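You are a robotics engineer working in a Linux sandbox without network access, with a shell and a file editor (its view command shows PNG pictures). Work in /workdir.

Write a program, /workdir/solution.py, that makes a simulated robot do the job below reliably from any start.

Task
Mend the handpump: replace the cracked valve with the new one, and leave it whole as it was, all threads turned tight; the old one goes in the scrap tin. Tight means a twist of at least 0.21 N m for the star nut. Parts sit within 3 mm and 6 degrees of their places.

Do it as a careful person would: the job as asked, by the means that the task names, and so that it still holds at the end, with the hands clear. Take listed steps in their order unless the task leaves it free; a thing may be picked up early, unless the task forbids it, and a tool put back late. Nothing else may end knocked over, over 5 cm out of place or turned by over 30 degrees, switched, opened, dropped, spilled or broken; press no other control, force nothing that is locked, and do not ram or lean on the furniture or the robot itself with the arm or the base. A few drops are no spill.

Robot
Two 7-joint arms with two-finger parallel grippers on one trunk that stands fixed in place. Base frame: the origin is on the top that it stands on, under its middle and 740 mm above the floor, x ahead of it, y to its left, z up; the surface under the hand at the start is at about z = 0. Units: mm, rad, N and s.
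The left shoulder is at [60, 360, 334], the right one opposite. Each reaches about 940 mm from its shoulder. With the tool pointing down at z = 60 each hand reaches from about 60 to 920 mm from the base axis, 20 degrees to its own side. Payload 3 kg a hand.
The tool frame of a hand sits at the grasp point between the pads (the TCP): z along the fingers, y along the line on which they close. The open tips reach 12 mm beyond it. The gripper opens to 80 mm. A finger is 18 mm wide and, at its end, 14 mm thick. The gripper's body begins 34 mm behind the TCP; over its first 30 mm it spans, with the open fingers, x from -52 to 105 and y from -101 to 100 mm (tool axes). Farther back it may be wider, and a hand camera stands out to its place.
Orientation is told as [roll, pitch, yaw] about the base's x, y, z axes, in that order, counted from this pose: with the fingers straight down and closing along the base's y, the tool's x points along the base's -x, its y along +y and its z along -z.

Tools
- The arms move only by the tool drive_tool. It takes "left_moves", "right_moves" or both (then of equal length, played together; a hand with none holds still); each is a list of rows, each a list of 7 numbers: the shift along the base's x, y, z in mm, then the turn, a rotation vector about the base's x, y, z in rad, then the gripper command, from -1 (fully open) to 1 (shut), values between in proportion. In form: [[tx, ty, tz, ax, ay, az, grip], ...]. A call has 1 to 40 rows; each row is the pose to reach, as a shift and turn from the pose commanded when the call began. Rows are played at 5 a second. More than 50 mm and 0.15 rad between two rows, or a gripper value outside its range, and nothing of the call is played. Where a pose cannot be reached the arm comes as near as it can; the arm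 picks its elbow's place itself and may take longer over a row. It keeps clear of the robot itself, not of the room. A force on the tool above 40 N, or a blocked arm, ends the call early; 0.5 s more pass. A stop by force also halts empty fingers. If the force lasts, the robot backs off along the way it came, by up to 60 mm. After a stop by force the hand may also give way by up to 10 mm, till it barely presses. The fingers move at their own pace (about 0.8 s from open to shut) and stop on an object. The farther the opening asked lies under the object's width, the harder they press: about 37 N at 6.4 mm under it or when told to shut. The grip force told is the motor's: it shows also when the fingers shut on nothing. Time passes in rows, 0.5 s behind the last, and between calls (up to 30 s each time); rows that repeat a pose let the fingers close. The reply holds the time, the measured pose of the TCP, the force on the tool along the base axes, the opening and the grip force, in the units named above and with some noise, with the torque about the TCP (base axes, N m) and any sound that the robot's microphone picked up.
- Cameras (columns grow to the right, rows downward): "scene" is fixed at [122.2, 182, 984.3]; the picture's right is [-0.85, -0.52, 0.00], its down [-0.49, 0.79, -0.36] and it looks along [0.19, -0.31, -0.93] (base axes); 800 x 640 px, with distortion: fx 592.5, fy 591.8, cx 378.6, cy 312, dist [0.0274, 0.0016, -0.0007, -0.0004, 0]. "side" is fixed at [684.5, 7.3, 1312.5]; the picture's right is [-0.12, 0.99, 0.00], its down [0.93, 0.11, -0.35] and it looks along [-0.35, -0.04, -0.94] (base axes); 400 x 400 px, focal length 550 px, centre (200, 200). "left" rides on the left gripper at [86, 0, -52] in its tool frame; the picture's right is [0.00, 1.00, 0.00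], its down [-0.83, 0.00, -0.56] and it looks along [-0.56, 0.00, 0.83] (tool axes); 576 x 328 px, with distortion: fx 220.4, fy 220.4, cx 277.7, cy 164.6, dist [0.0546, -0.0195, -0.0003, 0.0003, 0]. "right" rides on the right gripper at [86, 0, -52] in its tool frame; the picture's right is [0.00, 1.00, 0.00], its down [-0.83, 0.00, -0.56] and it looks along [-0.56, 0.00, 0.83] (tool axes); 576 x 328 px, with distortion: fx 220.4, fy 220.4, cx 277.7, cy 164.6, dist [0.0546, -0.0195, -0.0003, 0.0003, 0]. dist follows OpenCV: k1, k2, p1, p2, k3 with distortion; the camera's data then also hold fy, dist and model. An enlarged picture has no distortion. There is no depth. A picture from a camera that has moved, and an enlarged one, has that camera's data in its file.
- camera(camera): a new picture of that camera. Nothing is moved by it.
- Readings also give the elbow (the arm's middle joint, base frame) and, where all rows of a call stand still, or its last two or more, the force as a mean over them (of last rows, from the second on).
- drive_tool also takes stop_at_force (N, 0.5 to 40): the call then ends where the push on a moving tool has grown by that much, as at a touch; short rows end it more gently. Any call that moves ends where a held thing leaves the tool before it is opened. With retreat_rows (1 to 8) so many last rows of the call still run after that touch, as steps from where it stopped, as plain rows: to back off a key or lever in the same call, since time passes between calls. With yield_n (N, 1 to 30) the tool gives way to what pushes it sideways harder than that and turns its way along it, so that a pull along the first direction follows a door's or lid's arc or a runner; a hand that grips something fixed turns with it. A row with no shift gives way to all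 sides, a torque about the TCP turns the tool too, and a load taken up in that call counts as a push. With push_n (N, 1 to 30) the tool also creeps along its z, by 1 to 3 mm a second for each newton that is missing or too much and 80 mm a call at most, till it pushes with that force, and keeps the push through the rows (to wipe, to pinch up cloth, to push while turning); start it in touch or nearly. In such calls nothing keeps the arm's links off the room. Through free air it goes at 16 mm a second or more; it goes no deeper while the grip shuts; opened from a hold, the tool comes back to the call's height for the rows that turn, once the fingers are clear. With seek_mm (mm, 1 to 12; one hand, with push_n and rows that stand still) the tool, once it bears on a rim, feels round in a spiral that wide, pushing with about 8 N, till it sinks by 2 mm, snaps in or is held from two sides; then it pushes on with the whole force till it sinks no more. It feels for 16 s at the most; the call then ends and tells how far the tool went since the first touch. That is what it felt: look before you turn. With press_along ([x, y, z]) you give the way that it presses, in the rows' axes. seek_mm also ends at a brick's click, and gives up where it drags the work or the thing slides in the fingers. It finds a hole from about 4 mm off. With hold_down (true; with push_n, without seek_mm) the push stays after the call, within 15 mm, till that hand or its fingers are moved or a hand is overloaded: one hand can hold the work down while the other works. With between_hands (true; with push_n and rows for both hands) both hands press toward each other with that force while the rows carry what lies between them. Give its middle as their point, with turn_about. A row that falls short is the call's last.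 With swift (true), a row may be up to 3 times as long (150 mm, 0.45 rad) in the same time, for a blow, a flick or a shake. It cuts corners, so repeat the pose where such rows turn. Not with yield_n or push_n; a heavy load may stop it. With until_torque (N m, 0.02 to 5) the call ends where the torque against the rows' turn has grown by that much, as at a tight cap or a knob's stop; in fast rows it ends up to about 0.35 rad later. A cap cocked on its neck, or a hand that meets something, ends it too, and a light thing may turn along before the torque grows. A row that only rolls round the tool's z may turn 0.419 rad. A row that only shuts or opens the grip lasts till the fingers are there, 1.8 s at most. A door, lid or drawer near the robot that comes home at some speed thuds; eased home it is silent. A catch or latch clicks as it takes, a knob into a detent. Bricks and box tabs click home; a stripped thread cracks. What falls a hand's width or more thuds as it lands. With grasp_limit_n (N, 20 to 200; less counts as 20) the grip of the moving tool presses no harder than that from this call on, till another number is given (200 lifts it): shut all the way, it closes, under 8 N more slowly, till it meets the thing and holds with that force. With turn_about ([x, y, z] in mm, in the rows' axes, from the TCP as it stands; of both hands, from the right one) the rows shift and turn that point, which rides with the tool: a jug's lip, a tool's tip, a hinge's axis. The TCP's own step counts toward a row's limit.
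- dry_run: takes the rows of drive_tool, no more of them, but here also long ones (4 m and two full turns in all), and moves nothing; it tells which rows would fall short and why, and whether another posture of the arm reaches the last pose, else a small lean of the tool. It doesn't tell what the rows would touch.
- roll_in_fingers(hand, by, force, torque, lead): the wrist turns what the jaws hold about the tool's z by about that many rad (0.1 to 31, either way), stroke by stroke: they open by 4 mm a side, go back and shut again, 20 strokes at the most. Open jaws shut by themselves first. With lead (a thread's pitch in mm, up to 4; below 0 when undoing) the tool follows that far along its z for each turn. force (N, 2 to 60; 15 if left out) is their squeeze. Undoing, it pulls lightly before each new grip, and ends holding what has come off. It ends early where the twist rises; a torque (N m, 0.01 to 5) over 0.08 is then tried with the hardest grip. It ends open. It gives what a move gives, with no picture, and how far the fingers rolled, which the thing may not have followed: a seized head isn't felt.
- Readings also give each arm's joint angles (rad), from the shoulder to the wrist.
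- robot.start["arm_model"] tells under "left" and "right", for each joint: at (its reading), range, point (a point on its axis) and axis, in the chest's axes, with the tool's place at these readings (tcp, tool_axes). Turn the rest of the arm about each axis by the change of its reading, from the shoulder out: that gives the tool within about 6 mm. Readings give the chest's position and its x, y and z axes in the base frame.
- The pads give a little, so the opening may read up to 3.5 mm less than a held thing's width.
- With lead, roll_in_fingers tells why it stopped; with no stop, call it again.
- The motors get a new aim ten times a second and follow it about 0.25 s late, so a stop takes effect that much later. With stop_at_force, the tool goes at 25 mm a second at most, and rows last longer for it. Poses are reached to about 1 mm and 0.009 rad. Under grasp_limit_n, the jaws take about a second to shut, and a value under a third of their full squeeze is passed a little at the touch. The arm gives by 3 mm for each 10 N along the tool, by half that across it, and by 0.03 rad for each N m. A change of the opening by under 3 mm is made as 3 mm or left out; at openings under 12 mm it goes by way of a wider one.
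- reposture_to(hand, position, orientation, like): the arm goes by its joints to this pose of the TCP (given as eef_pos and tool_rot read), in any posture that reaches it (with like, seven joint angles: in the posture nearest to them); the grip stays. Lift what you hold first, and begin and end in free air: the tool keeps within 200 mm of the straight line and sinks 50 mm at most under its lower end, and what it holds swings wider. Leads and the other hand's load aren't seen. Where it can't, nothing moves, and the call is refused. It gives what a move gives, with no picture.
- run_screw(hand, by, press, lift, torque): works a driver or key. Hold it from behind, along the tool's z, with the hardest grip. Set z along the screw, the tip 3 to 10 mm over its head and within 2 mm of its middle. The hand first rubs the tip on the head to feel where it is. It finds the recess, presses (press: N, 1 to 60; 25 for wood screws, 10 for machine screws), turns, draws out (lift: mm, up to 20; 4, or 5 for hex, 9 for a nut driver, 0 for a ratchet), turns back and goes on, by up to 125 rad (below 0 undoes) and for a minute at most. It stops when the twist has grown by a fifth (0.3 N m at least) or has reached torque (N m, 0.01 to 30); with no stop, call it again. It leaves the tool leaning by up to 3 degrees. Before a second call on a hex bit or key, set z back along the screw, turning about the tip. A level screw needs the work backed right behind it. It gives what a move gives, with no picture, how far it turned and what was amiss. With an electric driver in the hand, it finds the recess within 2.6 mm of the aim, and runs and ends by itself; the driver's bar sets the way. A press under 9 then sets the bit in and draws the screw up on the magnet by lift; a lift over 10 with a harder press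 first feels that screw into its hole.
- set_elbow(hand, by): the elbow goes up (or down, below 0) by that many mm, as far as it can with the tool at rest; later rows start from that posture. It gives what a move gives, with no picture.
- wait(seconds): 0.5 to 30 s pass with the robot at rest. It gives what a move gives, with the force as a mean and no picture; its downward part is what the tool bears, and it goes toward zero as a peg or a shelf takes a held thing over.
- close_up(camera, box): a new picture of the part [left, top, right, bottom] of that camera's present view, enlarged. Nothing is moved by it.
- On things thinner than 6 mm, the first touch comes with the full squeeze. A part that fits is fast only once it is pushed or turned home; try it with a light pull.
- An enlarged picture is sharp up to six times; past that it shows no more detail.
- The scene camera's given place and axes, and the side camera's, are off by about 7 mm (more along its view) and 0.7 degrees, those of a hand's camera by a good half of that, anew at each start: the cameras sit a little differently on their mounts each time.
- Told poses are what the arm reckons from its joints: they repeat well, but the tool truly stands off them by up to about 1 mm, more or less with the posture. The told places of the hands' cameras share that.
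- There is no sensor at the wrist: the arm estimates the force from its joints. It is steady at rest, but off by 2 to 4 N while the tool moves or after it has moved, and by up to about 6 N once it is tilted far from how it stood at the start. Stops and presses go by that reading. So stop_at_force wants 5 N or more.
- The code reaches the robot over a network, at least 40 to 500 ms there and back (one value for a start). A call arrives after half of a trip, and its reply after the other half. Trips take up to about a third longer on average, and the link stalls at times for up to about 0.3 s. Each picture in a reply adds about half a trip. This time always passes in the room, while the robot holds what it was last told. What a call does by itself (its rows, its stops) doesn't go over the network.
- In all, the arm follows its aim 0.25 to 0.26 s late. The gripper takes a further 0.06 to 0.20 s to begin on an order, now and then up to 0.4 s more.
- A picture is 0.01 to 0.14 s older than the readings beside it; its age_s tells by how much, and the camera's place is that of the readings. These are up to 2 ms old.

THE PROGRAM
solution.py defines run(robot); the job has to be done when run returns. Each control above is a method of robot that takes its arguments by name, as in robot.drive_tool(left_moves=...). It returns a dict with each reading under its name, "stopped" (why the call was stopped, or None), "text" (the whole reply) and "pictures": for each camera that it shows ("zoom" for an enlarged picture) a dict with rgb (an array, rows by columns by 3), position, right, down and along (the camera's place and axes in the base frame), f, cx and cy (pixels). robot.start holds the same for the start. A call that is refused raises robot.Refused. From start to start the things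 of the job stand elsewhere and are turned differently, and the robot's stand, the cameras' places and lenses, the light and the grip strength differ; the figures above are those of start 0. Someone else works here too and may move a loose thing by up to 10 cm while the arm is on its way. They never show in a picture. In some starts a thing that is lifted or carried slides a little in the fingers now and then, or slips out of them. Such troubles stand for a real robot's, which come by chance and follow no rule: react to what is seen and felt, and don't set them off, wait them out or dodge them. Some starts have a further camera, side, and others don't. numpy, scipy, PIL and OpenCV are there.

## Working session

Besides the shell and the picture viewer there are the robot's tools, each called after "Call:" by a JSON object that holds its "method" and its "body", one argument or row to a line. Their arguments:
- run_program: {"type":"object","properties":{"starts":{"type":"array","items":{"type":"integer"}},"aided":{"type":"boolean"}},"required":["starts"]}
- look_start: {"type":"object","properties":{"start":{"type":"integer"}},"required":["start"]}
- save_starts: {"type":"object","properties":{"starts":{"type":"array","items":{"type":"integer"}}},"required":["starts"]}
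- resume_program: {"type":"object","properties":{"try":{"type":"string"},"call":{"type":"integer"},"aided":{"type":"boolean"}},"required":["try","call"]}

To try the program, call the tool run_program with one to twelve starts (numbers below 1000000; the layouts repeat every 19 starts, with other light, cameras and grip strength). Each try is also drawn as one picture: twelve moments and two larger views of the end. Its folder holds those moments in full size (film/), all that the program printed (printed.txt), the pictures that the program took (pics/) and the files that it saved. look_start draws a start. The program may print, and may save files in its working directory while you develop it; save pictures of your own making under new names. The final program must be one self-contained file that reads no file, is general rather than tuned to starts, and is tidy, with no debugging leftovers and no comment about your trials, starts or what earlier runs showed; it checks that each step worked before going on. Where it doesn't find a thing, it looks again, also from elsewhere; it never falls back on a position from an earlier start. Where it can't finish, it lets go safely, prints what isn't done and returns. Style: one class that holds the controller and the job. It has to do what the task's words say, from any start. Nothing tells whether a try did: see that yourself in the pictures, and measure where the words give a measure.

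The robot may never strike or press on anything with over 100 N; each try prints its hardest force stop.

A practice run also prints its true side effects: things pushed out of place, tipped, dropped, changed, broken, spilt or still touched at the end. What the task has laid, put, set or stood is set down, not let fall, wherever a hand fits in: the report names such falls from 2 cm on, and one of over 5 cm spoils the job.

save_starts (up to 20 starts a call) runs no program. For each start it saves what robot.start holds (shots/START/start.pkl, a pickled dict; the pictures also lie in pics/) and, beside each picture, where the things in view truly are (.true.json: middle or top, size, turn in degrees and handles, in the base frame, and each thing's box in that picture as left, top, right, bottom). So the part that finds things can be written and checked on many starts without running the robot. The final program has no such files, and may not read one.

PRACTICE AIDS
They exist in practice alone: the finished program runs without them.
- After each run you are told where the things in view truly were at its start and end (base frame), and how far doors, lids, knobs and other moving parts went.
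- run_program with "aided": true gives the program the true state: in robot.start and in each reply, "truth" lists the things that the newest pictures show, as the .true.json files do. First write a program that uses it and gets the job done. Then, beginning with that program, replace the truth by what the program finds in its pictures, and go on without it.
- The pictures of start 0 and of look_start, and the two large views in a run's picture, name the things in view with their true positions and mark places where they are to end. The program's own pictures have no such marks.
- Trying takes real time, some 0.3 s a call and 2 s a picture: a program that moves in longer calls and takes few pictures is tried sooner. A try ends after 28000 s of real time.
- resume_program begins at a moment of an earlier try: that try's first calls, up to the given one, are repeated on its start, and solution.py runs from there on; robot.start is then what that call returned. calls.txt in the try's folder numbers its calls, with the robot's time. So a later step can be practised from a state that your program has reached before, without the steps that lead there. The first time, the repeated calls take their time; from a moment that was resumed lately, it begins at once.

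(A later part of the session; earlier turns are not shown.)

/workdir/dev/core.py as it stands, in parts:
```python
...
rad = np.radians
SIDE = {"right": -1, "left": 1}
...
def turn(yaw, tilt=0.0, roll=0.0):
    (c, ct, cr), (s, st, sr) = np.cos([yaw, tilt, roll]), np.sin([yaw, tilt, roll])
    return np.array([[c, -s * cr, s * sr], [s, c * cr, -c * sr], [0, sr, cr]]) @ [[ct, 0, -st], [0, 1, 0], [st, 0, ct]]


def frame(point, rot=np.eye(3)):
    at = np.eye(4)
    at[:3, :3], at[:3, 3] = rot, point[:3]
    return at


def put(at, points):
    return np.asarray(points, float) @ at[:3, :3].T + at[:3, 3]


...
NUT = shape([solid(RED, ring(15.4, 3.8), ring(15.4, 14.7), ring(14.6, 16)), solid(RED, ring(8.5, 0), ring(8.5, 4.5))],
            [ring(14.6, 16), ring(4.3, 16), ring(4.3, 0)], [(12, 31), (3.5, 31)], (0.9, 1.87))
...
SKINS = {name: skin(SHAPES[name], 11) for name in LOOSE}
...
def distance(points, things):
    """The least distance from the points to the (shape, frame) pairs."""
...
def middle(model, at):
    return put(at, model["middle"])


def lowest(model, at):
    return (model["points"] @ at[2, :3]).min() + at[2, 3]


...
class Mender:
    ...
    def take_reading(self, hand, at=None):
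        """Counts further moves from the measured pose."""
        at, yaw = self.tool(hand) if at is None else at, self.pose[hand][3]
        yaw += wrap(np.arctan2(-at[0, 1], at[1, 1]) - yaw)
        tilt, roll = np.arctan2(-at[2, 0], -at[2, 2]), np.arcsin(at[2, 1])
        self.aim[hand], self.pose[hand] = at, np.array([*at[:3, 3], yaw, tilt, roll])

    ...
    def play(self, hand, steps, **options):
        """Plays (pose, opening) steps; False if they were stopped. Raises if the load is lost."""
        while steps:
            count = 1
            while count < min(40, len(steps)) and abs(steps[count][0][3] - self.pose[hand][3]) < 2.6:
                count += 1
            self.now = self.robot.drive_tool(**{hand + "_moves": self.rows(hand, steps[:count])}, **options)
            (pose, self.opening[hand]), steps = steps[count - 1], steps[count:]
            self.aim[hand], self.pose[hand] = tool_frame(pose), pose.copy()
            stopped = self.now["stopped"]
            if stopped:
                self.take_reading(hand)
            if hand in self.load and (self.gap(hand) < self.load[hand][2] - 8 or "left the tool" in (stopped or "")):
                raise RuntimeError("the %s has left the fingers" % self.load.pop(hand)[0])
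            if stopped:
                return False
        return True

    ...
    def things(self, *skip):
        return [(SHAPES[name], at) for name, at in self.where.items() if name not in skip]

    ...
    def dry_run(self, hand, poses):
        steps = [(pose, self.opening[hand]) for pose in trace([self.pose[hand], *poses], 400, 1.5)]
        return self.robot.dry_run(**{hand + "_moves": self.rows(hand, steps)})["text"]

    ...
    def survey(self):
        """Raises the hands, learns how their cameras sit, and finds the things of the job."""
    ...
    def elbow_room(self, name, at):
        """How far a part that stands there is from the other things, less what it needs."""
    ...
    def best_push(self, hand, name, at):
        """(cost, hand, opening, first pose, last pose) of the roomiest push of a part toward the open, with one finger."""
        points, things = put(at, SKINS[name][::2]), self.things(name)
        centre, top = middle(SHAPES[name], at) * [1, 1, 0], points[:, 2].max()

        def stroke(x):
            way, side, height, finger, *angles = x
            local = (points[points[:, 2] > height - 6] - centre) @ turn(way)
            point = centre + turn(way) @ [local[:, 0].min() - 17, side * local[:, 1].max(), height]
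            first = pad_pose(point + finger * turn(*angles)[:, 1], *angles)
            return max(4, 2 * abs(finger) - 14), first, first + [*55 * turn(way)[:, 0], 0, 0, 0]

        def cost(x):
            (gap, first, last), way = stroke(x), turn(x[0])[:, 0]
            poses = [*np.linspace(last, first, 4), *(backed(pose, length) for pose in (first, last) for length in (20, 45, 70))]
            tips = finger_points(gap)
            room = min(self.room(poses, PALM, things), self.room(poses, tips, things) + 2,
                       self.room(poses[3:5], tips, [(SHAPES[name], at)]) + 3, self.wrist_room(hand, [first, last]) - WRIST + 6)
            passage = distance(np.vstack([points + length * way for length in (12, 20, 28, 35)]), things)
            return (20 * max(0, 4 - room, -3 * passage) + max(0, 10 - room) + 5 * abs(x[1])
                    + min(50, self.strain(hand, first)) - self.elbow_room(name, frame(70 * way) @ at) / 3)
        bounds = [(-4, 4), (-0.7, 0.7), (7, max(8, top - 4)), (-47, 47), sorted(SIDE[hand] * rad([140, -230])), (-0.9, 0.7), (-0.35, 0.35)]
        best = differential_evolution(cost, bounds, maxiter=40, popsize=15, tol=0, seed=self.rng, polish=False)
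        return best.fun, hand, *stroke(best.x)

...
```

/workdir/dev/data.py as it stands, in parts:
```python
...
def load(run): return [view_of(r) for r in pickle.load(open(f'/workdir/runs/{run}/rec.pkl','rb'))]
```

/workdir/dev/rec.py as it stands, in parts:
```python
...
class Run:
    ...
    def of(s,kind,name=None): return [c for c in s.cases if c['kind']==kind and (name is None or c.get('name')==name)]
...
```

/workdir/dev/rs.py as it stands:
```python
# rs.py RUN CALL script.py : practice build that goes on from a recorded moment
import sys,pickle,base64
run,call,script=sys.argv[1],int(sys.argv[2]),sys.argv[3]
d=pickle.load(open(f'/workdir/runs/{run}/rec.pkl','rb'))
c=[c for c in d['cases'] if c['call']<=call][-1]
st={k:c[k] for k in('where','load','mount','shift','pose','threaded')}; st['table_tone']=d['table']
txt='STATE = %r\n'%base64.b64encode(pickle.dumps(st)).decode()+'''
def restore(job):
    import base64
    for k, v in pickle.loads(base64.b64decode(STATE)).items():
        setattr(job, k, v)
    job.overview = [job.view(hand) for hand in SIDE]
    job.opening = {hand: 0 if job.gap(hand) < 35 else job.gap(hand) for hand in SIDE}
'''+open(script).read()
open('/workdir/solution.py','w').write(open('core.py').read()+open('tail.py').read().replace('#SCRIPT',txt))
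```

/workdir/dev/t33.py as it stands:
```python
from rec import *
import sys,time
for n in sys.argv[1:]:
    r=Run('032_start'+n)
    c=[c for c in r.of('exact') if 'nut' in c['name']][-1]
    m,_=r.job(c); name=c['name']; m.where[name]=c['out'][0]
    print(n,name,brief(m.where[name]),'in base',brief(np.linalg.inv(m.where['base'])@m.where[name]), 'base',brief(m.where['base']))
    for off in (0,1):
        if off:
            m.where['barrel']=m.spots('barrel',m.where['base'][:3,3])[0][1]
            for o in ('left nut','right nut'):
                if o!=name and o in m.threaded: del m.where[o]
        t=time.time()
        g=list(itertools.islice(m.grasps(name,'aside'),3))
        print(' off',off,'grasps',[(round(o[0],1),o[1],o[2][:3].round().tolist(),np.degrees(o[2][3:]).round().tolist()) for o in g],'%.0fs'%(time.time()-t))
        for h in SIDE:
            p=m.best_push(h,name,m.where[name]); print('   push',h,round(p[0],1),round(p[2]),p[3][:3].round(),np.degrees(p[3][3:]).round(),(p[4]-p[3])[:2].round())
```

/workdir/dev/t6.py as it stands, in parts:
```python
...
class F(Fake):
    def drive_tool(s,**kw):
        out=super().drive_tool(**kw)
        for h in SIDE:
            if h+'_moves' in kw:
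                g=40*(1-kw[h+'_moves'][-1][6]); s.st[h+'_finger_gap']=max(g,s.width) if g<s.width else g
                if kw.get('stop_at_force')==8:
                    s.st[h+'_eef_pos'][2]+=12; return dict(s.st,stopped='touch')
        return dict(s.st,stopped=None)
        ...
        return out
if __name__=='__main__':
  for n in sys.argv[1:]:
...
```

```bash
cd /workdir/dev; cat > s_x.py <<'E'
def script(job):
    restore(job)
    r = job.robot
    for h in SIDE:
        print(h, job.now[h + "_eef_pos"], job.now[h + "_tool_rot"], job.now[h + "_joint angles"], job.now[h + "_elbow"])
    out = r.drive_tool(right_moves=[[0, 0, 10 * k, 0, 0, 0, 0] for k in range(1, 8)], stop_at_force=15)
    print(out["text"][:900])
    out = r.drive_tool(right_moves=[[0, 0, 30 * k, 0, 0, 0, 0] for k in range(1, 7)])
    print(out["text"][:900])
    out = r.set_elbow(hand="right", by=60)
    print(out["text"][:900])
    try:
        out = r.reposture_to(hand="right", position=[380, -300, 345], orientation=[0, 0, 1.57])
        print(out["text"][:900])
    except r.Refused as e:
        print("REF", e)
E
python rs.py 032_start2007 657 s_x.py; echo ok
```

```text
ok
```

Call:
{"method": "resume_program", "body": {
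  "try": "032_start2007",
  "call": 657,
  "aided": true
}}

```text
start 2007: the program ran to its end; ended at 1593 s after 6 calls; force stops 1, the hardest at 50 N; side effects: pump barrel is still touched; picture: runs/036_start2007/film.png
truly, at the start (base frame, mm): new valve middle [382.0, -82.0, 11.0], turned -156.0 degrees; pump barrel middle [359.0, 50.0, 122.0], turned -90.0 degrees; star nut middle [378.0, 122.0, 72.0], turned -90.0 degrees; star nut middle [378.0, -22.0, 72.0], turned -90.0 degrees; cracked valve middle [378.0, 50.0, 61.0], turned -90.0 degrees; pump scrap top [244.0, -157.0, 4.0], turned -89.0 degrees; leaflet middle [591.0, -35.0, 133.0], turned -77.0 degrees; clay pot middle [678.0, -510.0, 43.0], turned -90.0 degrees
truly, at the end (base frame, mm): new valve middle [378.0, 51.0, 61.0], turned -15.0 degrees; pump barrel middle [359.0, 51.0, 122.0], turned -90.0 degrees; star nut middle [348.0, 164.0, 15.0], turned 163.0 degrees; star nut middle [378.0, -22.0, 72.0], turned 40.0 degrees; cracked valve middle [243.0, -159.0, 15.0], turned 32.0 degrees; pump scrap top [244.0, -157.0, 4.0], turned -89.0 degrees; leaflet middle [591.0, -35.0, 133.0], turned -77.0 degrees; scrap tin middle [244.0, -157.0, 15.0], turned -89.0 degrees; twine spool middle [698.0, 590.0, 36.0], turned -90.0 degrees
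```

```bash
cd /workdir/runs/036_start2007; grep -v '^$' printed.txt | cut -c1-600; ls film
```

```text
right [327.8, 203.7, 78.0] [-0.084, 0.708, 2.597] [1.81, 0.787, -0.592, 1.84, -0.415, 0.796, -0.972] [40.0, -85.0, 509.1]
left [439.9, 499.6, 344.4] [0.002, -0.002, -1.049] [-0.965, -0.531, 0.555, 2.487, 0.302, 1.133, -1.653] [39.1, 253.1, 642.1]
time: 1589.1
left_eef_pos: [439.9, 499.6, 344.4]
left_tool_rot: [0.002, -0.002, -1.049]
left_wrist_force: [0.8, -0.1, 0.8]
left_wrist_torque: [-0.09, 0.22, -0.1]
left_finger_gap: 51.5
left_finger_force: 0.0
left_joint angles: [-0.965, -0.531, 0.555, 2.487, 0.302, 1.133, -1.653]
left_elbow: [39.1, 253.1, 642.1]
right_eef_pos: [327.9, 203.6, 77.9]
right_tool_rot: [-0.084, 0.708, 2.597]
right_wrist_force: [0.6, 1.3, -1.3]
right_wrist_torque: [-0.11, 0.15, -0.11]
right_finger_gap: 39.7
right_finger_force: 0.0
right_joint angles: [1.81, 0.787, -0.592, 1.84, -0.415, 0.796, -0.972]
right_elbow: [40.0, -85.0, 509.1]
right hand out of reach, approached as far as the arm can: row 1 (row 1: the arm would meet the other arm; short by 10.0 mm and 0.0 rad)
right joints allow a turn about the tool's z of: [0.0, 0.0]
chest position: [0.1, 0.2, 333.8]
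chest axes: [[1.0, 0.0, 0.0], [0.0, 1.0, 0.0], [0.0, 
time: 1590.1
left_eef_pos: [439.9, 499.6, 344.4]
left_tool_rot: [0.002, -0.002, -1.049]
left_wrist_force: [0.8, -0.2, 0.9]
left_wrist_torque: [-0.07, 0.21, -0.11]
left_finger_gap: 51.5
left_finger_force: 0.1
left_joint angles: [-0.965, -0.531, 0.555, 2.487, 0.302, 1.133, -1.653]
left_elbow: [39.1, 253.1, 642.1]
right_eef_pos: [327.9, 203.6, 77.9]
right_tool_rot: [-0.084, 0.708, 2.597]
right_wrist_force: [0.6, 1.3, -1.3]
right_wrist_torque: [-0.12, 0.14, -0.11]
right_finger_gap: 39.7
right_finger_force: 0.0
right_joint angles: [1.81, 0.787, -0.592, 1.84, -0.415, 0.796, -0.972]
right_elbow: [40.0, -85.0, 509.1]
right hand out of reach, approached as far as the arm can: row 1 (row 1: the arm would meet the other arm; short by 30.0 mm and 0.0 rad)
right joints allow a turn about the tool's z of: [0.0, 0.0]
chest position: [0.1, 0.2, 333.8]
chest axes: [[1.0, 0.0, 0.0], [0.0, 1.0, 0.0], [0.0,
time: 1591.3
left_eef_pos: [439.9, 499.6, 344.4]
left_tool_rot: [0.002, -0.002, -1.049]
left_wrist_force: [0.7, -0.1, 0.9]
left_wrist_torque: [-0.08, 0.21, -0.09]
left_finger_gap: 51.5
left_finger_force: 0.0
left_joint angles: [-0.965, -0.531, 0.555, 2.487, 0.302, 1.133, -1.653]
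left_elbow: [39.1, 253.1, 642.1]
right_eef_pos: [327.9, 203.6, 77.9]
right_tool_rot: [-0.084, 0.708, 2.597]
right_wrist_force: [0.6, 1.3, -1.3]
right_wrist_torque: [-0.11, 0.14, -0.12]
right_finger_gap: 39.7
right_finger_force: 0.1
right_joint angles: [1.81, 0.787, -0.592, 1.84, -0.415, 0.796, -0.972]
right_elbow: [40.0, -85.0, 509.1]
right hand out of reach, approached as far as the arm can: row 1
chest position: [0.1, 0.2, 333.8]
chest axes: [[1.0, 0.0, 0.0], [0.0, 1.0, 0.0], [0.0, 0.0, 1.0]]
   #6 REPOSTURE right stopped (right hand): the force on the tool passed its limit at 50 N (the readings are from after the stop); the commanded pose is now the measured one [403.6, 108.9, 141.7]
   #6 t1593 right stop: stopped (right hand): the force on the tool passed its limit at 50 N (the r | F [-1.9, 7.7, -5.0] | []
time: 1593.1
left_eef_pos: [440.0, 499.6, 344.2]
left_tool_rot: [0.002, -0.002, -1.049]
left_wrist_force: [1.7, 0.3, -0.3]
left_wrist_torque: [-0.12, 0.27, 0.04]
left_finger_gap: 51.5
left_finger_force: 0.1
left_joint angles: [-0.963, -0.531, 0.555, 2.489, 0.3, 1.131, -1.653]
left_elbow: [39.0, 254.0, 642.1]
right_eef_pos: [403.6, 108.9, 141.7]
right_tool_rot: [-0.03, 0.513, 2.323]
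right_wrist_force: [-1.9, 7.7, -5.0]
right_wrist_torque: [-0.22, -0.11, -0.2]
right_finger_gap: 39.7
right_finger_force: 0.0
right_joint angles: [1.545, 0.494, -0.518, 2.009, -0.344, 0.859, -1.021]
right_elbow: [106.9, -148.0, 578.0]
chest position: [0.1, 0.2, 333.8]
chest axes: [[1.0, -0.0001, 0.0], [0.0001, 1.0, 0.0], [0.0, 0.0, 1.0]]
stops so far: 1, the hardest at 50 N
stopped (right hand): the force on the tool passed its limit at 50 N (the readings are from after the stop); the commanded pose is now the 
#6 t1593 end
00_0s.png
01_39s.png
02_88s.png
03_192s.png
04_270s.png
05_375s.png
06_533s.png
07_742s.png
08_967s.png
09_1209s.png
10_1419s.png
11_1593s.png
```

View /workdir/runs/036_start2007/film.png

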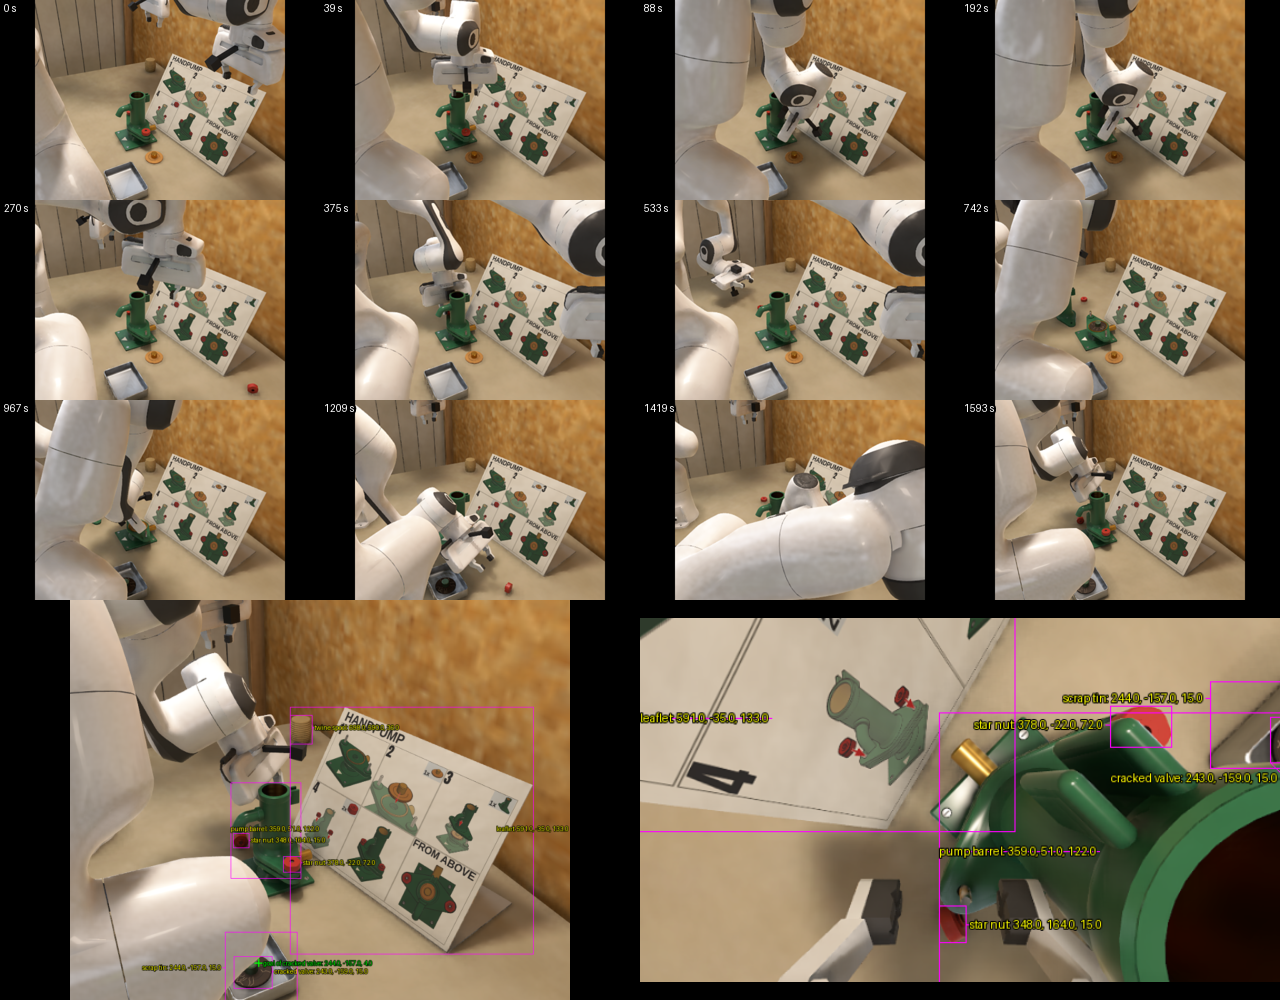

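```bash
cd /workdir/dev; cat > s_x.py <<'E'
def script(job):
    restore(job)
    r = job.robot
    def short(out):
        return [l for l in out["text"].split("\n") if "reach" in l or "short" in l]
    for d in ([0, 0, 1], [0, -1, 0], [0, 1, 0], [-1, 0, 0], [0, 0, -1], [1, 0, 1], [1, 0, 0], [1, -1, 1]):
        for size in (5, 30):
            print(d, size, short(r.dry_run(right_moves=[[*(size * np.array(d, float)), 0, 0, 0, 0]])))
    for d in ([0, -1, 0], [1, 0, 1], [1, 0, 0]):
        out = r.drive_tool(right_moves=[[*(5 * k * np.array(d, float)), 0, 0, 0, 0] for k in range(1, 4)], stop_at_force=15)
        print("MOVE", d, out["right_eef_pos"], out["right_elbow"], short(out))
        print("   up", short(r.dry_run(right_moves=[[0, 0, 10, 0, 0, 0, 0]])))
E
python rs.py 032_start2007 657 s_x.py; echo ok
```

```text
ok
```

Call:
{"method": "resume_program", "body": {
  "try": "032_start2007",
  "call": 657,
  "aided": true
}}

```text
start 2007: the program ran to its end; ended at 1599 s after 24 calls; force stops 0; side effects: none; picture: runs/037_start2007/film.png
truly, at the start (base frame, mm): new valve middle [382.0, -82.0, 11.0], turned -156.0 degrees; pump barrel middle [359.0, 50.0, 122.0], turned -90.0 degrees; star nut middle [378.0, 122.0, 72.0], turned -90.0 degrees; star nut middle [378.0, -22.0, 72.0], turned -90.0 degrees; cracked valve middle [378.0, 50.0, 61.0], turned -90.0 degrees; pump scrap top [244.0, -157.0, 4.0], turned -89.0 degrees; leaflet middle [591.0, -35.0, 133.0], turned -77.0 degrees; clay pot middle [678.0, -510.0, 43.0], turned -90.0 degrees
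truly, at the end (base frame, mm): new valve middle [378.0, 51.0, 61.0], turned -15.0 degrees; pump barrel middle [359.0, 51.0, 122.0], turned -90.0 degrees; star nut middle [348.0, 164.0, 15.0], turned 163.0 degrees; star nut middle [378.0, -22.0, 72.0], turned 39.0 degrees; cracked valve middle [243.0, -159.0, 15.0], turned 32.0 degrees; pump scrap top [244.0, -157.0, 4.0], turned -89.0 degrees; leaflet middle [591.0, -35.0, 133.0], turned -77.0 degrees; scrap tin middle [244.0, -157.0, 15.0], turned -89.0 degrees; twine spool middle [698.0, 590.0, 36.0], turned -90.0 degrees
```

```bash
cd /workdir/runs/037_start2007; grep -v '^$' printed.txt | grep -v "dry:" | cut -c1-300
```

```text
[0, 0, 1] 5 ['right hand would fall short: row 1 (row 1: the arm would meet the other arm; short by 5.0 mm and 0.0 rad; no clear posture reaches the last pose from here; it does with the tool turned by [0.175, -0.105, 0.175] rad about the base axes)']
[0, 0, 1] 30 ['right hand would fall short: row 1 (row 1: the arm would meet the other arm; short by 30.0 mm and 0.0 rad; no clear posture reaches the last pose from here; it does with the tool turned by [0.175, -0.105, 0.175] rad about the base axes)']
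[0, -1, 0] 5 ['every row is in reach']
[0, -1, 0] 30 ['every row is in reach']
[0, 1, 0] 5 ['right hand would fall short: row 1 (row 1: the arm would meet the other arm; short by 5.0 mm and 0.0 rad; no clear posture reaches the last pose from here; it does with the tool turned by [0.175, -0.105, 0.175] rad about the base axes)']
[0, 1, 0] 30 ['right hand would fall short: row 1 (row 1: the arm would meet the other arm; short by 30.0 mm and 0.0 rad; no clear posture reaches the last pose from here; it does with the tool turned by [0.175, -0.105, 0.175] rad about the base axes)']
[-1, 0, 0] 5 ['right hand would fall short: row 1 (row 1: the arm would meet the other arm; short by 5.0 mm and 0.0 rad; no clear posture reaches the last pose from here; it does with the tool turned by [0.175, -0.105, 0.175] rad about the base axes)']
[-1, 0, 0] 30 ['right hand would fall short: row 1 (row 1: the arm would meet the other arm; short by 30.0 mm and 0.0 rad; no clear posture reaches the last pose from here; it does with the tool turned by [0.175, -0.105, 0.175] rad about the base axes)']
[0, 0, -1] 5 ['every row is in reach']
[0, 0, -1] 30 ['every row is in reach']
[1, 0, 1] 5 ['right hand would fall short: row 1 (row 1: the arm would meet the other arm; short by 7.0 mm and 0.0 rad; no clear posture reaches the last pose from here; it does with the tool turned by [0.175, -0.105, 0.175] rad about the base axes)']
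[1, 0, 1] 30 ['right hand would fall short: row 1 (row 1: the arm would meet the other arm; short by 42.0 mm and 0.0 rad; no clear posture reaches the last pose from here; it does with the tool turned by [0.175, -0.105, 0.175] rad about the base axes)']
[1, 0, 0] 5 ['every row is in reach']
[1, 0, 0] 30 ['every row is in reach']
[1, -1, 1] 5 ['every row is in reach']
[1, -1, 1] 30 ['every row is in reach']
MOVE [0, -1, 0] [327.7, 187.8, 77.7] [39.1, -91.2, 517.0] []
   up ['every row is in reach']
MOVE [1, 0, 1] [342.8, 188.6, 92.6] [43.0, -93.1, 522.3] []
   up ['right hand would fall short: row 1 (row 1: the arm would meet the other arm; short by 4.0 mm and 0.0 rad; no clear posture reaches the last pose from here; it does with the tool turned by [0.175, -0.105, 0.175] rad about the base axes)']
MOVE [1, 0, 0] [357.3, 188.7, 92.0] [50.0, -91.0, 517.9] []
   up ['every row is in reach']
#24 t1598 end
```

```bash
cd /workdir/dev; cp core.py core_037.py; python - <<'E'
s=open('core.py').read()
s=s.replace('''            if stopped:
                self.take_reading(hand)
            if hand in self.load and''','''            if stopped or "out of reach" in self.now["text"]:
                self.take_reading(hand)
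            if hand in self.load and''')
s=s.replace('''            way, side, height, finger, *angles = x
''','''            way, length, side, height, finger, *angles = x
''')
s=s.replace("first + [*55 * turn(way)[:, 0], 0, 0, 0]","first + [*length * turn(way)[:, 0], 0, 0, 0]")
s=s.replace("passage = distance(np.vstack([points + length * way for length in (12, 20, 28, 35)]), things)","passage = distance(np.vstack([points + length * way for length in np.linspace(12, x[1] - 20, 4)]), things)")
s=s.replace("5 * abs(x[1])\n","5 * abs(x[2])\n")
s=s.replace("self.elbow_room(name, frame(70 * way) @ at) / 3)","self.elbow_room(name, frame((x[1] + 15) * way) @ at) / 3)")
s=s.replace("bounds = [(-4, 4), (-0.7, 0.7), (7, max(8, top - 4)), (-47, 47), sorted(SIDE[hand] * rad([140, -230])), (-0.9, 0.7), (-0.35, 0.35)]",
"bounds = [(-4, 4), (32, 60), (-0.7, 0.7), (7, max(8, top - 4)), (-47, 47),\n                  sorted(SIDE[hand] * rad([140, -230])), (-0.9, 0.7), (-0.6, 0.6)]")
open('core.py','w').write(s)
E
grep -n "out of reach" -r fake.py | head -2; OMP_NUM_THREADS=1 timeout 560 python t33.py 2003 2004
```

```text
2003 right nut [319.4, 14.1, 0.0] h1.9 s0.0 in base [-8.6, -86.7, 0.0] h1.8 s0.0 base [327.9, 100.8, 0.0] h0.0 s0.0
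 off 0 grasps [] 1s
   push right 81.4 66 [326.  17.  15.] [86. 13. -3.] [ 52. -25.]
   push left 96.8 13 [362.  -6.  13.] [-120.  -19.    0.] [-40.   3.]
 off 1 grasps [(np.float64(14.0), 'left', [319.0, 12.0, 17.0], [-103.0, -25.0, 0.0]), (np.float64(14.1), 'left', [319.0, 12.0, 17.0], [-88.0, -25.0, 0.0])] 1s
   push right 70.8 77 [264.  36.  22.] [33.  4. 11.] [34.  4.]
   push left 70.3 49 [256.  27.  13.] [-111.  -15.    0.] [ 51. -18.]
2004 right nut [400.4, -80.7, 0.0] h-20.1 s0.0 in base [22.7, -81.9, 0.0] h-20.2 s0.0 base [377.6, 1.2, 0.0] h0.1 s0.0
 off 0 grasps [] 1s
   push right 83.8 45 [340. -98.  13.] [98. 17.  0.] [42.  7.]
   push left 95.7 32 [ 351. -103.   13.] [-52. -20.   0.] [42. 10.]
 off 1 grasps [] 1s
   push right 51.7 17 [427. -95.  14.] [-30.  -4.  -1.] [-31.  -9.]
   push left 69.4 34 [443. -56.  17.] [-22.  -4.   9.] [-29. -13.]
```

```bash
cd /workdir/runs; for d in $(ls -d 0[0-3]*); do if grep -q "has left the fingers" $d/printed.txt 2>/dev/null; then echo "== $d"; grep -B3 "has left the fingers" $d/printed.txt | grep -v "^--" | grep -E "travel|load|stop|left the fingers" | sed 's/np.float64//g; s/  */ /g' | cut -c1-130; fi; done | head -150
```

```text
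== 017_start2
Trouble: the right hand was stopped on its way.
#202 t452 travel right [289. 340. 152.] [180. -0.] via [[281.0, 77.0, 209.0], [289.0, 340.0, 209.0]]
 #203 t454 right stop: stopped in row 3 (right hand): the force on the tool passed its limit at 44 | F [-3.3, -29.0, 5.8] | []
Trouble: the barrel has left the fingers.
== 019_start2
#87 t204 travel right [ 431. -182. 41.] [120. 25.] via [[278.0, -41.0, 111.0], [278.0, -41.0, 180.0], [360.0, -159.0, 180.0], [431
 #88 t209 right stop: stopped in row 18 (right hand): the held thing left the tool; the commanded | F [-0.9, 0.6, 1.6] | []
Trouble: the right nut has left the fingers.
#217 t483 load barrel [277.0, 50.6, 98.7] h-0.3 s0.0 moved [0.3 0.1 0.3] [0.69, 0.69, 0.71, 0.72] err [-1.5, 0.7, 0.2] true yaw -9
#218 t483 travel right [290. 340. 135.] [180. -0.] via [[277.0, 50.0, 210.0], [277.0, 50.0, 210.0], [290.0, 340.0, 210.0]]
 #219 t487 right stop: stopped in row 8 (right hand): the held thing left the tool; the commanded | F [-1.2, -4.0, 1.7] | []
Trouble: the barrel has left the fingers.
== 019_start4
#192 t446 load barrel [377.4, 50.0, 98.0] h0.2 s0.3 moved [-0.4 -0. -0.2] [0.77, 0.73, 0.75, 0.77] err [-1.4, -0.1, -0.5] true yaw
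#193 t446 travel right [ 510. -280. 136.] [-0. -0.] via [[377.0, 50.0, 210.0], [377.0, 50.0, 210.0], [510.0, -280.0, 210.0]]
 #194 t449 right stop: stopped in row 8 (right hand): the held thing left the tool; the commanded | F [-1.1, 0.7, 2.0] | []
Trouble: the barrel has left the fingers.
== 024_start1996
#255 t567 load barrel [390.2, 340.0, 43.8] h0.2 s0.1 moved [ 0.2 0.2 -0.3] [0.75, 0.72, 0.69, 0.68] err [-1.2, 1.0, 0.4] true yaw 
#256 t567 travel right [278. 50. 210.] [180. -0. 0.] via [[390.0, 340.0, 156.0], [323.0, 166.0, 210.0]]
 #257 t570 right stop: stopped in row 6 (right hand): the held thing left the tool; the commanded | F [-0.3, -0.9, 0.5] | []
Trouble: the barrel has left the fingers.
== 024_start1999
#243 t543 load new valve [95.2, 212.7, 43.8] h3.4 s0.1 moved [-0.4 0.8 0.1] [0.85, 0.86, 0.84, 0.84] err [0.2, 1.7, 0.3] true yaw 
#244 t543 travel right [380. 49. 114.] [120. 12. 0.] via [[96.0, 211.0, 64.0]]
 #245 t546 right stop: stopped in row 11 (right hand): the held thing left the tool; the commanded | F [-2.2, -2.0, -0.6] | []
Trouble: the new valve has left the fingers.
#263 t572 load new valve [252.4, 122.9, 44.0] h-87.6 s0.2 moved [-0.2 0.6 -0.7] [0.89, 0.91, 0.89, 0.9] err [0.4, 1.9, -0.5] true 
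#264 t572 travel right [379. 50. 115.] [120. -0. 0.] via [[253.0, 122.0, 65.0], [328.0, 79.0, 115.0]]
 #265 t575 right stop: stopped in row 6 (right hand): the held thing left the tool; the commanded | F [-0.7, 2.0, 0.0] | []
Trouble: the new valve has left the fingers.
== 024_start2000
#204 t502 load old valve [326.1, -1.5, 93.1] h0.2 s0.0 moved [-0.2 -1.2 -0.8] [0.86, 0.86, 0.85, 0.86] err [-1.9, -1.5, -0.4] true
#205 t502 travel left [ 376. -170. 85.] [-105. -0. 0.] via [[326.0, -0.0, 114.0], [346.0, -68.0, 180.0]]
 #206 t506 left stop: stopped in row 11 (left hand): the held thing left the tool; the commanded | F [0.7, -0.5, 0.4] | []
Trouble: the old valve has left the fingers.
== 024_start2011
#160 t394 travel left [410. 422. 41.] [-90. 25. 0.] via [[328.0, 91.0, 111.0], [360.0, 367.0, 75.0]]
 #161 t399 left stop: stopped in row 16 (left hand): the held thing left the tool; the commanded | F [-1.1, -0.8, 4.4] | []
Trouble: the left nut has left the fingers.
#204 t462 load old valve [326.3, -1.1, 93.9] h0.3 s0.2 moved [-0.2 -0.9 0.3] [0.82, 0.84, 0.82, 0.81] err [-0.7, -1.1, -0.6] true 
#205 t462 travel left [ 342. -154. 84.] [-120. -0. 0.] via [[326.0, -0.0, 114.0], [333.0, -62.0, 180.0]]
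 #206 t464 left stop: stopped in row 5 (left hand): the held thing left the tool; the commanded p | F [-0.8, 1.6, 1.4] | []
Trouble: the old valve has left the fingers.
== 025_start2002
#188 t485 travel left [350. 330. 80.] [-60. -80. 0.] via [[378.0, 42.0, 111.0]]
 #189 t488 left stop: stopped in row 8 (left hand): the held thing left the tool; the commanded p | F [0.4, -1.0, -1.3] | []
Trouble: the left nut has left the fingers.
== 029_start2002
Trouble: the right hand was stopped on its way.
#210 t532 load barrel [247.3, 75.3, 2.2] h2.5 s1.6 moved [ 2.5 6.4 -36. ] [0.33, 0.34, 0.33, 0.5, 0.38, 0.64] err [-3.0, -0.4, 1.1
#211 t532 travel right [212. 134. 172.] [178. 2. 0.] via [[246.0, 69.0, 166.0]]
Trouble: the barrel has left the fingers.
== 029_start2009
 #684 t947 right stop: stopped in row 10 (right hand): the held thing left the tool; the commanded | F [1.8, -0.2, -1.5] | []
Trouble: the left nut has left the fingers.
== 029_start2020
#577 t1154 load right nut [365.4, -432.4, 58.6] h-146.6 s86.2 moved [-0. -0. -1.3] [0.77, 0.77, 0.77, 0.76] err [0.4, -0.3, 0.1] t
#578 t1154 travel right [ 370. -440. 43.] [-30. -36. 0.] via [[373.0, -445.0, 65.0]]
 #579 t1160 right stop: stopped in row 22 (right hand): the held thing left the tool; the commanded | F [1.2, 0.1, 0.6] | []
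Trouble: the right nut has left the fingers.
#769 t1631 load left nut [299.1, 137.8, 59.8] h-178.9 s178.6 moved [-0. 0.1 0.4] [0.95, 0.94, 0.95, 0.76] err [-0.8, 0.7, -0.2] tr
#770 t1631 travel left [486. 293. 45.] [-120. -54. 0.] via [[301.0, 139.0, 61.0], [360.0, 267.0, 52.0]]
 #771 t1638 left stop: stopped in row 13 (left hand): the held thing left the tool; the commanded | F [-0.9, -0.3, -1.5] | []
Trouble: the left nut has left the fingers.
== 031_start3003
#192 t454 load barrel [277.3, 48.9, 97.6] h0.0 s0.5 moved [ 0.1 -0.2 -0.6] [0.62, 0.6, 0.69, 0.74] 
#193 t454 travel right [351. 380. 136.] [179. 1. 0.] via [[278.0, 49.0, 210.0], [322.0, 248.0, 210.0]]
 #194 t457 right stop: stopped in row 10 (right hand): the held thing left the tool; the commanded | F [-1.1, 0.3, -0.4] | []
Trouble: the barrel has left the fingers.
#240 t552 load old valve [276.9, 49.4, 94.8] h167.0 s0.1 moved [-0.4 -2.1 -5.1] [0.63, 0.88, 0.49, 0.9] 
#241 t552 travel left [ 250. -160. 89.] [-105. -0. 0.] via [[277.0, 51.0, 120.0], [266.0, -33.0, 180.0]]
 #242 t554 left stop: stopped in row 5 (left hand): the held thing left the tool; the commanded p | F [0.1, 1.0, 0.6] | []
Trouble: the old valve has left the fingers.
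 #304 t651 right stop: stopped in row 5 (right hand): the held thing left the tool; the commanded | F [-1.4, 0.5, 0.9] | []
Trouble: the new valve has left the fingers.
== 031_start3013
#163 t480 travel left [411. 202. 41.] [-120. 25. 0.] via [[379.0, 144.0, 111.0], [386.0, 155.0, 111.0]]
 #164 t483 left stop: stopped in row 7 (left hand): the held thing left the tool; the commanded p | F [-0.6, -1.7, 3.8] | []
Trouble: the left nut has left the fingers.
== 032_start2002
 #406 t915 right stop: stopped in row 9 (right hand): the held thing left the tool; the commanded | F [-0.2, 0.4, 0.3] | []
Trouble: the new valve has left the fingers.
== 032_start2015
#433 t990 travel right [278. 49. 114.] [150. 6. 0.] via [[344.0, -5.0, 84.0]]
#435 t993 load new valve [277.0, 49.7, 87.1] h63.3 s0.3 moved [-0.2 0. -7.3] [0.39, 0.86, 0.38, 0.88] err [-2.0, -0.3, -0.4] true 
 #436 t995 right stop: stopped in row 2 (right hand): the held thing left the tool; the commanded | F [1.6, 0.9, -0.1] | []
Trouble: the new valve has left the fingers.
#454 t1029 load barrel [350.7, 380.4, 44.5] h0.5 s0.2 moved [-0.6 -0. 0.5] [0.79, 0.68, 0.8, 0.75] err [-1.9, -0.8, -0.1] true yaw
#455 t1029 travel right [278. 49. 209.] [180. 0. 0.] via [[351.0, 380.0, 155.0], [322.0, 248.0, 209.0]]
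 #456 t1032 right stop: stopped in row 6 (right hand): the held thing left the tool; the commanded | F [-0.4, 1.2, -0.6] | []
Trouble: the barrel has left the fingers.
```

```bash
cd /workdir/dev; cat > t35.py <<'E'
# nuts fallen close by the whole pump: is there a grasp or a push?
from t6 import *
import pickle
class Q(P):
    def grasps(s,name,goal): return Mender.grasps(s,name,goal)
def make(seed):
    rng=np.random.default_rng(seed)
    n=rng.integers(19); r=F(int(n)); r.k=n; r.width=0; q=Q(r); q.survey(); del q.where['new valve']
    h=rng.choice(list(SIDE)); name=h+' nut'; q.threaded.remove(name); del q.where[name]
    while True:
        t=rng.choice([0,90,180]); rot=turn(rng.uniform(0,6.3),rad(t))
        at=frame(q.where['base'][:3,3]+[rng.uniform(-90,80),SIDE[h]*rng.uniform(35,125),0],rot); at[2,3]-=lowest(NUT,at)
        c=middle(NUT,at)-q.where['base'][:3,3]
        if -74<c[0]<54 and abs(c[1])<58: at[2,3]+=7.2
        if 0.3<distance(put(at,SKINS[name]),q.things()): break
    q.where[name]=at
    return q,name,at,'L%d %s s%d %s'%(n,name,t,c.round())
if __name__=='__main__':
  for seed in range(int(sys.argv[1]),int(sys.argv[2])):
    q,name,at,text=make(seed); t0=time.time()
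    g=next(q.grasps(name,'aside'),None)
    if g: print(seed,'GRASP',text,flush=True); continue
    p=sorted(round(q.best_push(h,name,at)[0]) for h in SIDE)
    print(seed,'PUSH' if p[0]<70 else 'NONE',text,p,'%.0fs'%(time.time()-t0),flush=True)
E
cp core.py core_new.py; cp core_037.py core.py; (OMP_NUM_THREADS=1 python t35.py 0 40 > a1.txt &  OMP_NUM_THREADS=1 python t35.py 40 80 > a2.txt; wait) ; cat a1.txt a2.txt | awk '{print $2}' | sort | uniq -c; cat a1.txt a2.txt | grep -v GRASP
```

```text
Still running in the background as job /tmp/bash_jobs.1000/4e2819324566 (pid 12229).
```

```bash
cd /workdir/dev; cat a1.txt a2.txt | awk '{print $2}' | sort | uniq -c; cat a1.txt a2.txt | grep -v GRASP
```

```text
     32 GRASP
      7 NONE
     19 PUSH
0 PUSH L16 left nut s90 [-95. 106.  15.] [-6, -5] 75s
3 NONE L15 right nut s0 [ -9. -49.   8.] [94, 96] 82s
5 NONE L12 left nut s0 [-41.  40.   8.] [81, 90] 90s
11 PUSH L2 right nut s90 [-85. -43.  15.] [12, 58] 83s
12 NONE L11 right nut s180 [ 24. -45.   8.] [99, 122] 90s
13 PUSH L17 left nut s180 [-46.  42.   8.] [34, 55] 78s
17 NONE L14 left nut s0 [-27.  54.   8.] [90, 101] 82s
19 PUSH L11 right nut s90 [-79. -71.  15.] [-1, 2] 80s
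22 PUSH L14 right nut s90 [ 14. -81.  15.] [9, 10] 74s
23 PUSH L0 left nut s90 [-76.  88.  15.] [-6, -5] 65s
25 PUSH L9 right nut s0 [  78. -106.    8.] [62, 153] 74s
26 NONE L16 right nut s0 [ 18. -50.   8.] [98, 111] 83s
29 PUSH L17 right nut s90 [-37. -46.  15.] [27, 30] 79s
42 PUSH L1 left nut s90 [23. 50. 15.] [22, 23] 81s
44 PUSH L12 right nut s180 [ 75. -50.   8.] [19, 79] 87s
48 PUSH L2 right nut s90 [ 36. -93.  15.] [17, 18] 89s
50 PUSH L14 left nut s180 [75. 56.  8.] [61, 80] 93s
54 PUSH L5 right nut s90 [ 31. -49.  15.] [41, 54] 88s
56 PUSH L6 left nut s90 [25. 85. 15.] [14, 20] 72s
57 PUSH L1 left nut s90 [-21.  94.  15.] [2, 6] 76s
58 PUSH L9 right nut s180 [-38. -47.   8.] [54, 57] 90s
59 PUSH L14 left nut s180 [-26.  52.   8.] [45, 61] 77s
60 PUSH L3 right nut s90 [  71. -115.   15.] [-2, -1] 70s
63 NONE L8 left nut s180 [-4. 53.  8.] [95, 113] 73s
65 PUSH L3 right nut s90 [ -45. -125.   15.] [-5, -4] 72s
66 NONE L17 left nut s0 [16. 78.  8.] [83, 98] 76s
```

```bash
kill -- -$(cat /tmp/bash_jobs.1000/4e2819324566/pid); cd /workdir/dev; cp core_037.py core.py; python - <<'E'
s=open('core.py').read()
s=s.replace('''            if stopped:
                self.take_reading(hand)
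            if hand in self.load and''','''            if stopped or "out of reach" in self.now["text"]:
                self.take_reading(hand)
            if hand in self.load and''')
open('core.py','w').write(s)
E
cat fake.py; python -m pyflakes core.py 2>&1 | head; python -m pycodestyle --version; python -m black --version; awk '{ if (length($0)>120) n++; if (length($0)>130) m++ } END {print n, m}' core.py; grep -c "out of reach" /workdir/runs/031_*/printed.txt
```

```text
# crude kinematic stand-in, to catch coding errors before a real try
import pickle,json,numpy as np,sys,time
from scipy.spatial.transform import Rotation as R
class Fake:
    class Refused(Exception): pass
    def __init__(s,n):
        s.start=pickle.load(open(f'/workdir/shots/{n}/start.pkl','rb'))
        s.tr=json.load(open(f'/workdir/shots/{n}/pics/000_scene.true.json'))['things']
        s.start['truth']=s.tr; s.st={k:v for k,v in s.start.items() if k not in('pictures',)}; s.st['text']=''; s.n=0
    def drive_tool(s,**kw):
        for h in('left','right'):
            rows=kw.get(h+'_moves')
            if not rows: continue
            assert 1<=len(rows)<=40
            a=np.array([[0]*7]+rows); k=3 if kw.get('swift') else 1
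            assert np.linalg.norm(np.diff(a[:,:3],axis=0),axis=1).max()<=50*k
            r=R.from_rotvec(a[:,3:6]); assert (r[1:]*r[:-1].inv()).magnitude().max()<=0.15*k,(r[1:]*r[:-1].inv()).magnitude().max()
            s.st[h+'_eef_pos']=(np.array(s.st[h+'_eef_pos'])+a[-1,:3]).round(2).tolist()
            s.st[h+'_tool_rot']=(r[-1]*R.from_euler('xyz',s.st[h+'_tool_rot'])).as_euler('xyz').round(4).tolist()
            s.st[h+'_finger_gap']=max(25,40*(1-a[-1,6])); s.st['time']+=0.2*len(rows)+0.7
        return dict(s.st)
    def dry_run(s,**kw): s.n+=1; return {'text':'every row is in reach'}
    def camera(s,camera): return {'pictures':s.start['pictures'],'truth':s.tr if s.st['time']<20 else []}
    def close_up(s,camera,box): return {'pictures':{'zoom':s.start['pictures'][camera]},'truth':[]}
python3.13: No module named pyflakes
43 12
/workdir/runs/031_start3002/printed.txt:0
/workdir/runs/031_start3003/printed.txt:0
/workdir/runs/031_start3004/printed.txt:0
/workdir/runs/031_start3005/printed.txt:0
/workdir/runs/031_start3006/printed.txt:0
/workdir/runs/031_start3007/printed.txt:0
/workdir/runs/031_start3008/printed.txt:0
/workdir/runs/031_start3009/printed.txt:0
/workdir/runs/031_start3010/printed.txt:0
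/workdir/runs/031_start3011/printed.txt:0
/workdir/runs/031_start3012/printed.txt:0
/workdir/runs/031_start3013/printed.txt:0
python3.13: No module named pycodestyle
python3.13: No module named black
```

```bash
cd /workdir/dev; cat show.py | head -30; cat > t36.py <<'E'
from rec import *
r=Run('031_start3002'); ims=[]
for nm in ('new valve','old valve'):
    for c in r.of('confirm',nm)[:4]:
        ims.append(cv2.resize(r.pics[c['views'][-1]]['pic']['rgb'],(480,273)))
while len(ims)%3: ims.append(ims[0]*0)
cv2.imwrite('/workdir/dev/valves.png',np.vstack([np.hstack(ims[k:k+3]) for k in range(0,len(ims),3)])[:,:,::-1])
E
python t36.py
```

```text
import cv2,numpy as np,core
from core import *
def rgb_of(view): return np.ascontiguousarray((cv2.cvtColor(view['lab'],cv2.COLOR_Lab2BGR).clip(0,1)*255).astype(np.uint8))
def draw(view,things,k=1,im=None,col=(0,255,255)):
    if im is None: im=cv2.resize(rgb_of(view),None,fx=k,fy=k,interpolation=cv2.INTER_CUBIC)
    for model,at in things:
        try: p,_=edge_points(model,at,view,[t for t in things if t[1] is not at]+[(view['fingers'],view['tool'])])
        except Exception: continue
        for q in project(view,put(at,p)): cv2.circle(im,tuple(int(x) for x in ((q+0.5)*k-0.5)*8),8,col,-1,shift=3)
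    return im
def evid(view,ev=None):
    ev=colour_evidence(view['tone']) if ev is None else ev; pal=np.array([[0,0,0],[0,200,0],[0,0,255],[0,160,255],[40,60,120],[255,200,200],[0,0,0]])
    return (np.einsum('chw,cd->hwd',ev.clip(0),pal)).clip(0,255).astype(np.uint8)
def mont(ims,cols,out,w=None):
    w=w or ims[0].shape[1]; ims=[cv2.resize(i,(w,w*328//576),interpolation=cv2.INTER_AREA) for i in ims]
    while len(ims)%cols: ims.append(np.zeros_like(ims[0]))
    cv2.imwrite(out,np.vstack([np.hstack(ims[i:i+cols]) for i in range(0,len(ims),cols)]))
```

View /workdir/dev/valves.png

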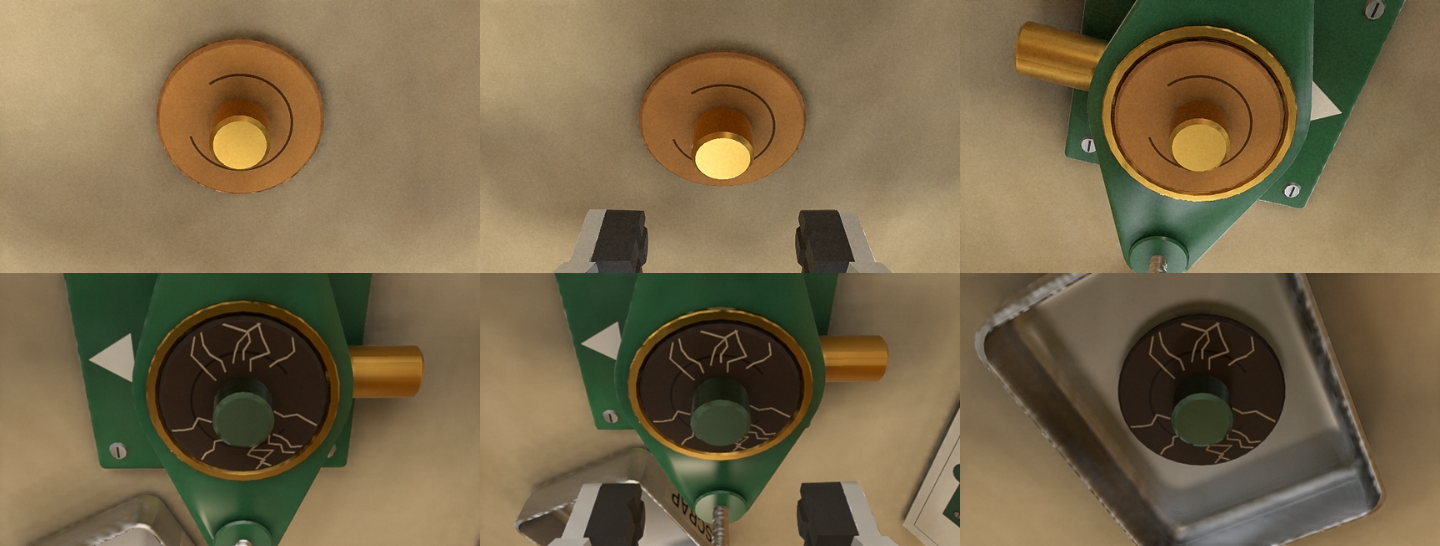

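```bash
cd /workdir; python - <<'E'
import json,glob
print(json.dumps(json.load(open('shots/0/pics/000_scene.true.json')),indent=0)[:3500].replace('\n',' '))
import collections
c=collections.Counter()
for f in glob.glob('shots/*/pics/*.true.json'):
    for t in json.load(open(f))['things']:
        if t['name'] in('cracked valve','pump barrel'): c[t['name'],t.get('yaw')]+=1
        c[tuple(sorted(t))]+=1
print(c)
E
ls /workdir /workdir/dev /workdir/start0 /workdir/start0/pics; ls /workdir/dev/*.md /workdir/*.md 2>/dev/null
```

```text
{ "time_s": 0.0, "things": [ { "name": "new valve", "centre": [ 228.0, 130.0, 11.0 ], "size": [ 64.0, 64.0, 21.0 ], "yaw": -91.0, "tilt": 0, "foot_top_z": [ 0.0, 21.0 ], "box": [ 316, 457, 356, 498 ] }, { "name": "pump barrel", "centre": [ 358.0, -50.0, 122.0 ], "size": [ 178.0, 131.0, 135.0 ], "yaw": -90.0, "tilt": 0, "foot_top_z": [ 54.0, 189.0 ], "box": [ 281, 279, 361, 375 ] }, { "name": "star nut", "centre": [ 378.0, 22.0, 72.0 ], "size": [ 31.0, 31.0, 16.0 ], "yaw": -90.0, "tilt": 0, "foot_top_z": [ 64.0, 80.0 ], "box": [ 281, 352, 302, 372 ] }, { "name": "star nut", "centre": [ 378.0, -122.0, 72.0 ], "size": [ 31.0, 31.0, 16.0 ], "yaw": -90.0, "tilt": 0, "foot_top_z": [ 64.0, 80.0 ], "box": [ 330, 281, 350, 300 ] }, { "name": "cracked valve", "centre": [ 378.0, -50.0, 61.0 ], "size": [ 64.0, 64.0, 21.0 ], "yaw": -90.0, "tilt": 0, "foot_top_z": [ 50.0, 71.0 ] }, { "name": "pump scrap", "top": [ 314.0, -205.0, 4.0 ], "size": [ 124.0, 94.0 ], "yaw": 117.0 }, { "name": "leaflet", "centre": [ 615.0, 0.0, 133.0 ], "size": [ 420.0, 193.0, 265.0 ], "yaw": -90.0, "tilt": 0, "foot_top_z": [ 0.0, 265.0 ], "box": [ 121, 98, 304, 425 ] }, { "name": "scrap tin", "centre": [ 314.0, -205.0, 15.0 ], "size": [ 130.0, 100.0, 30.0 ], "yaw": 117.0, "tilt":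 0, "foot_top_z": [ 0.0, 30.0 ], "box": [ 367, 246, 428, 322 ] } ] }
Counter({('box', 'centre', 'foot_top_z', 'name', 'size', 'tilt', 'yaw'): 981, ('centre', 'foot_top_z', 'name', 'size', 'tilt', 'yaw'): 779, ('pump barrel', -90.0): 236, ('name', 'size', 'top', 'yaw'): 236, ('cracked valve', -90.0): 160})
/workdir:
__pycache__
dev
pics
runs
shots
solution.py
start0
summ.py

/workdir/dev:
a1.txt
a2.txt
c1.py
c2.py
c3.py
cal.py
core.py
core_019.py
core_021.py
core_023.py
core_025.py
core_029.py
core_031.py
core_037.py
core_new.py
data.py
dims.json
dl.py
ds.py
e1.py
e2.py
e3.py
e4.py
e5.py
e6.py
fake.py
geo.py
lg.sh
lib.py
meas.py
mk.sh
mont.py
mounts.pkl
pr.sh
rec.pkl
rec.py
recm.py
rs.py
s_base.py
s_catch.py
s_drop.py
s_probe.py
s_reach.py
s_small.py
s_survey.py
s_x.py
seg.sh
show.py
sm.py
t1.py
t10.py
t11.py
t12.py
t13.py
t14.py
t15.py
t16.py
t17.py
t18.py
t19.py
t2.py
t20.py
t21.py
t22.py
t23.py
t24.py
t25.py
t26.py
t27.py
t28.py
t29.py
t3.py
t30.py
t31.py
t32.py
t33.py
t34.py
t35.py
t36.py
t4.py
t5.py
t6.py
t7.py
t8.py
t9.py
tail.py
v1.py
v2.py
v3.py
valves.png

/workdir/start0:
pics

/workdir/start0/pics:
000_left.json
000_left.png
000_right.json
000_right.png
000_scene.json
000_scene.png
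000_side.json
000_side.png
```

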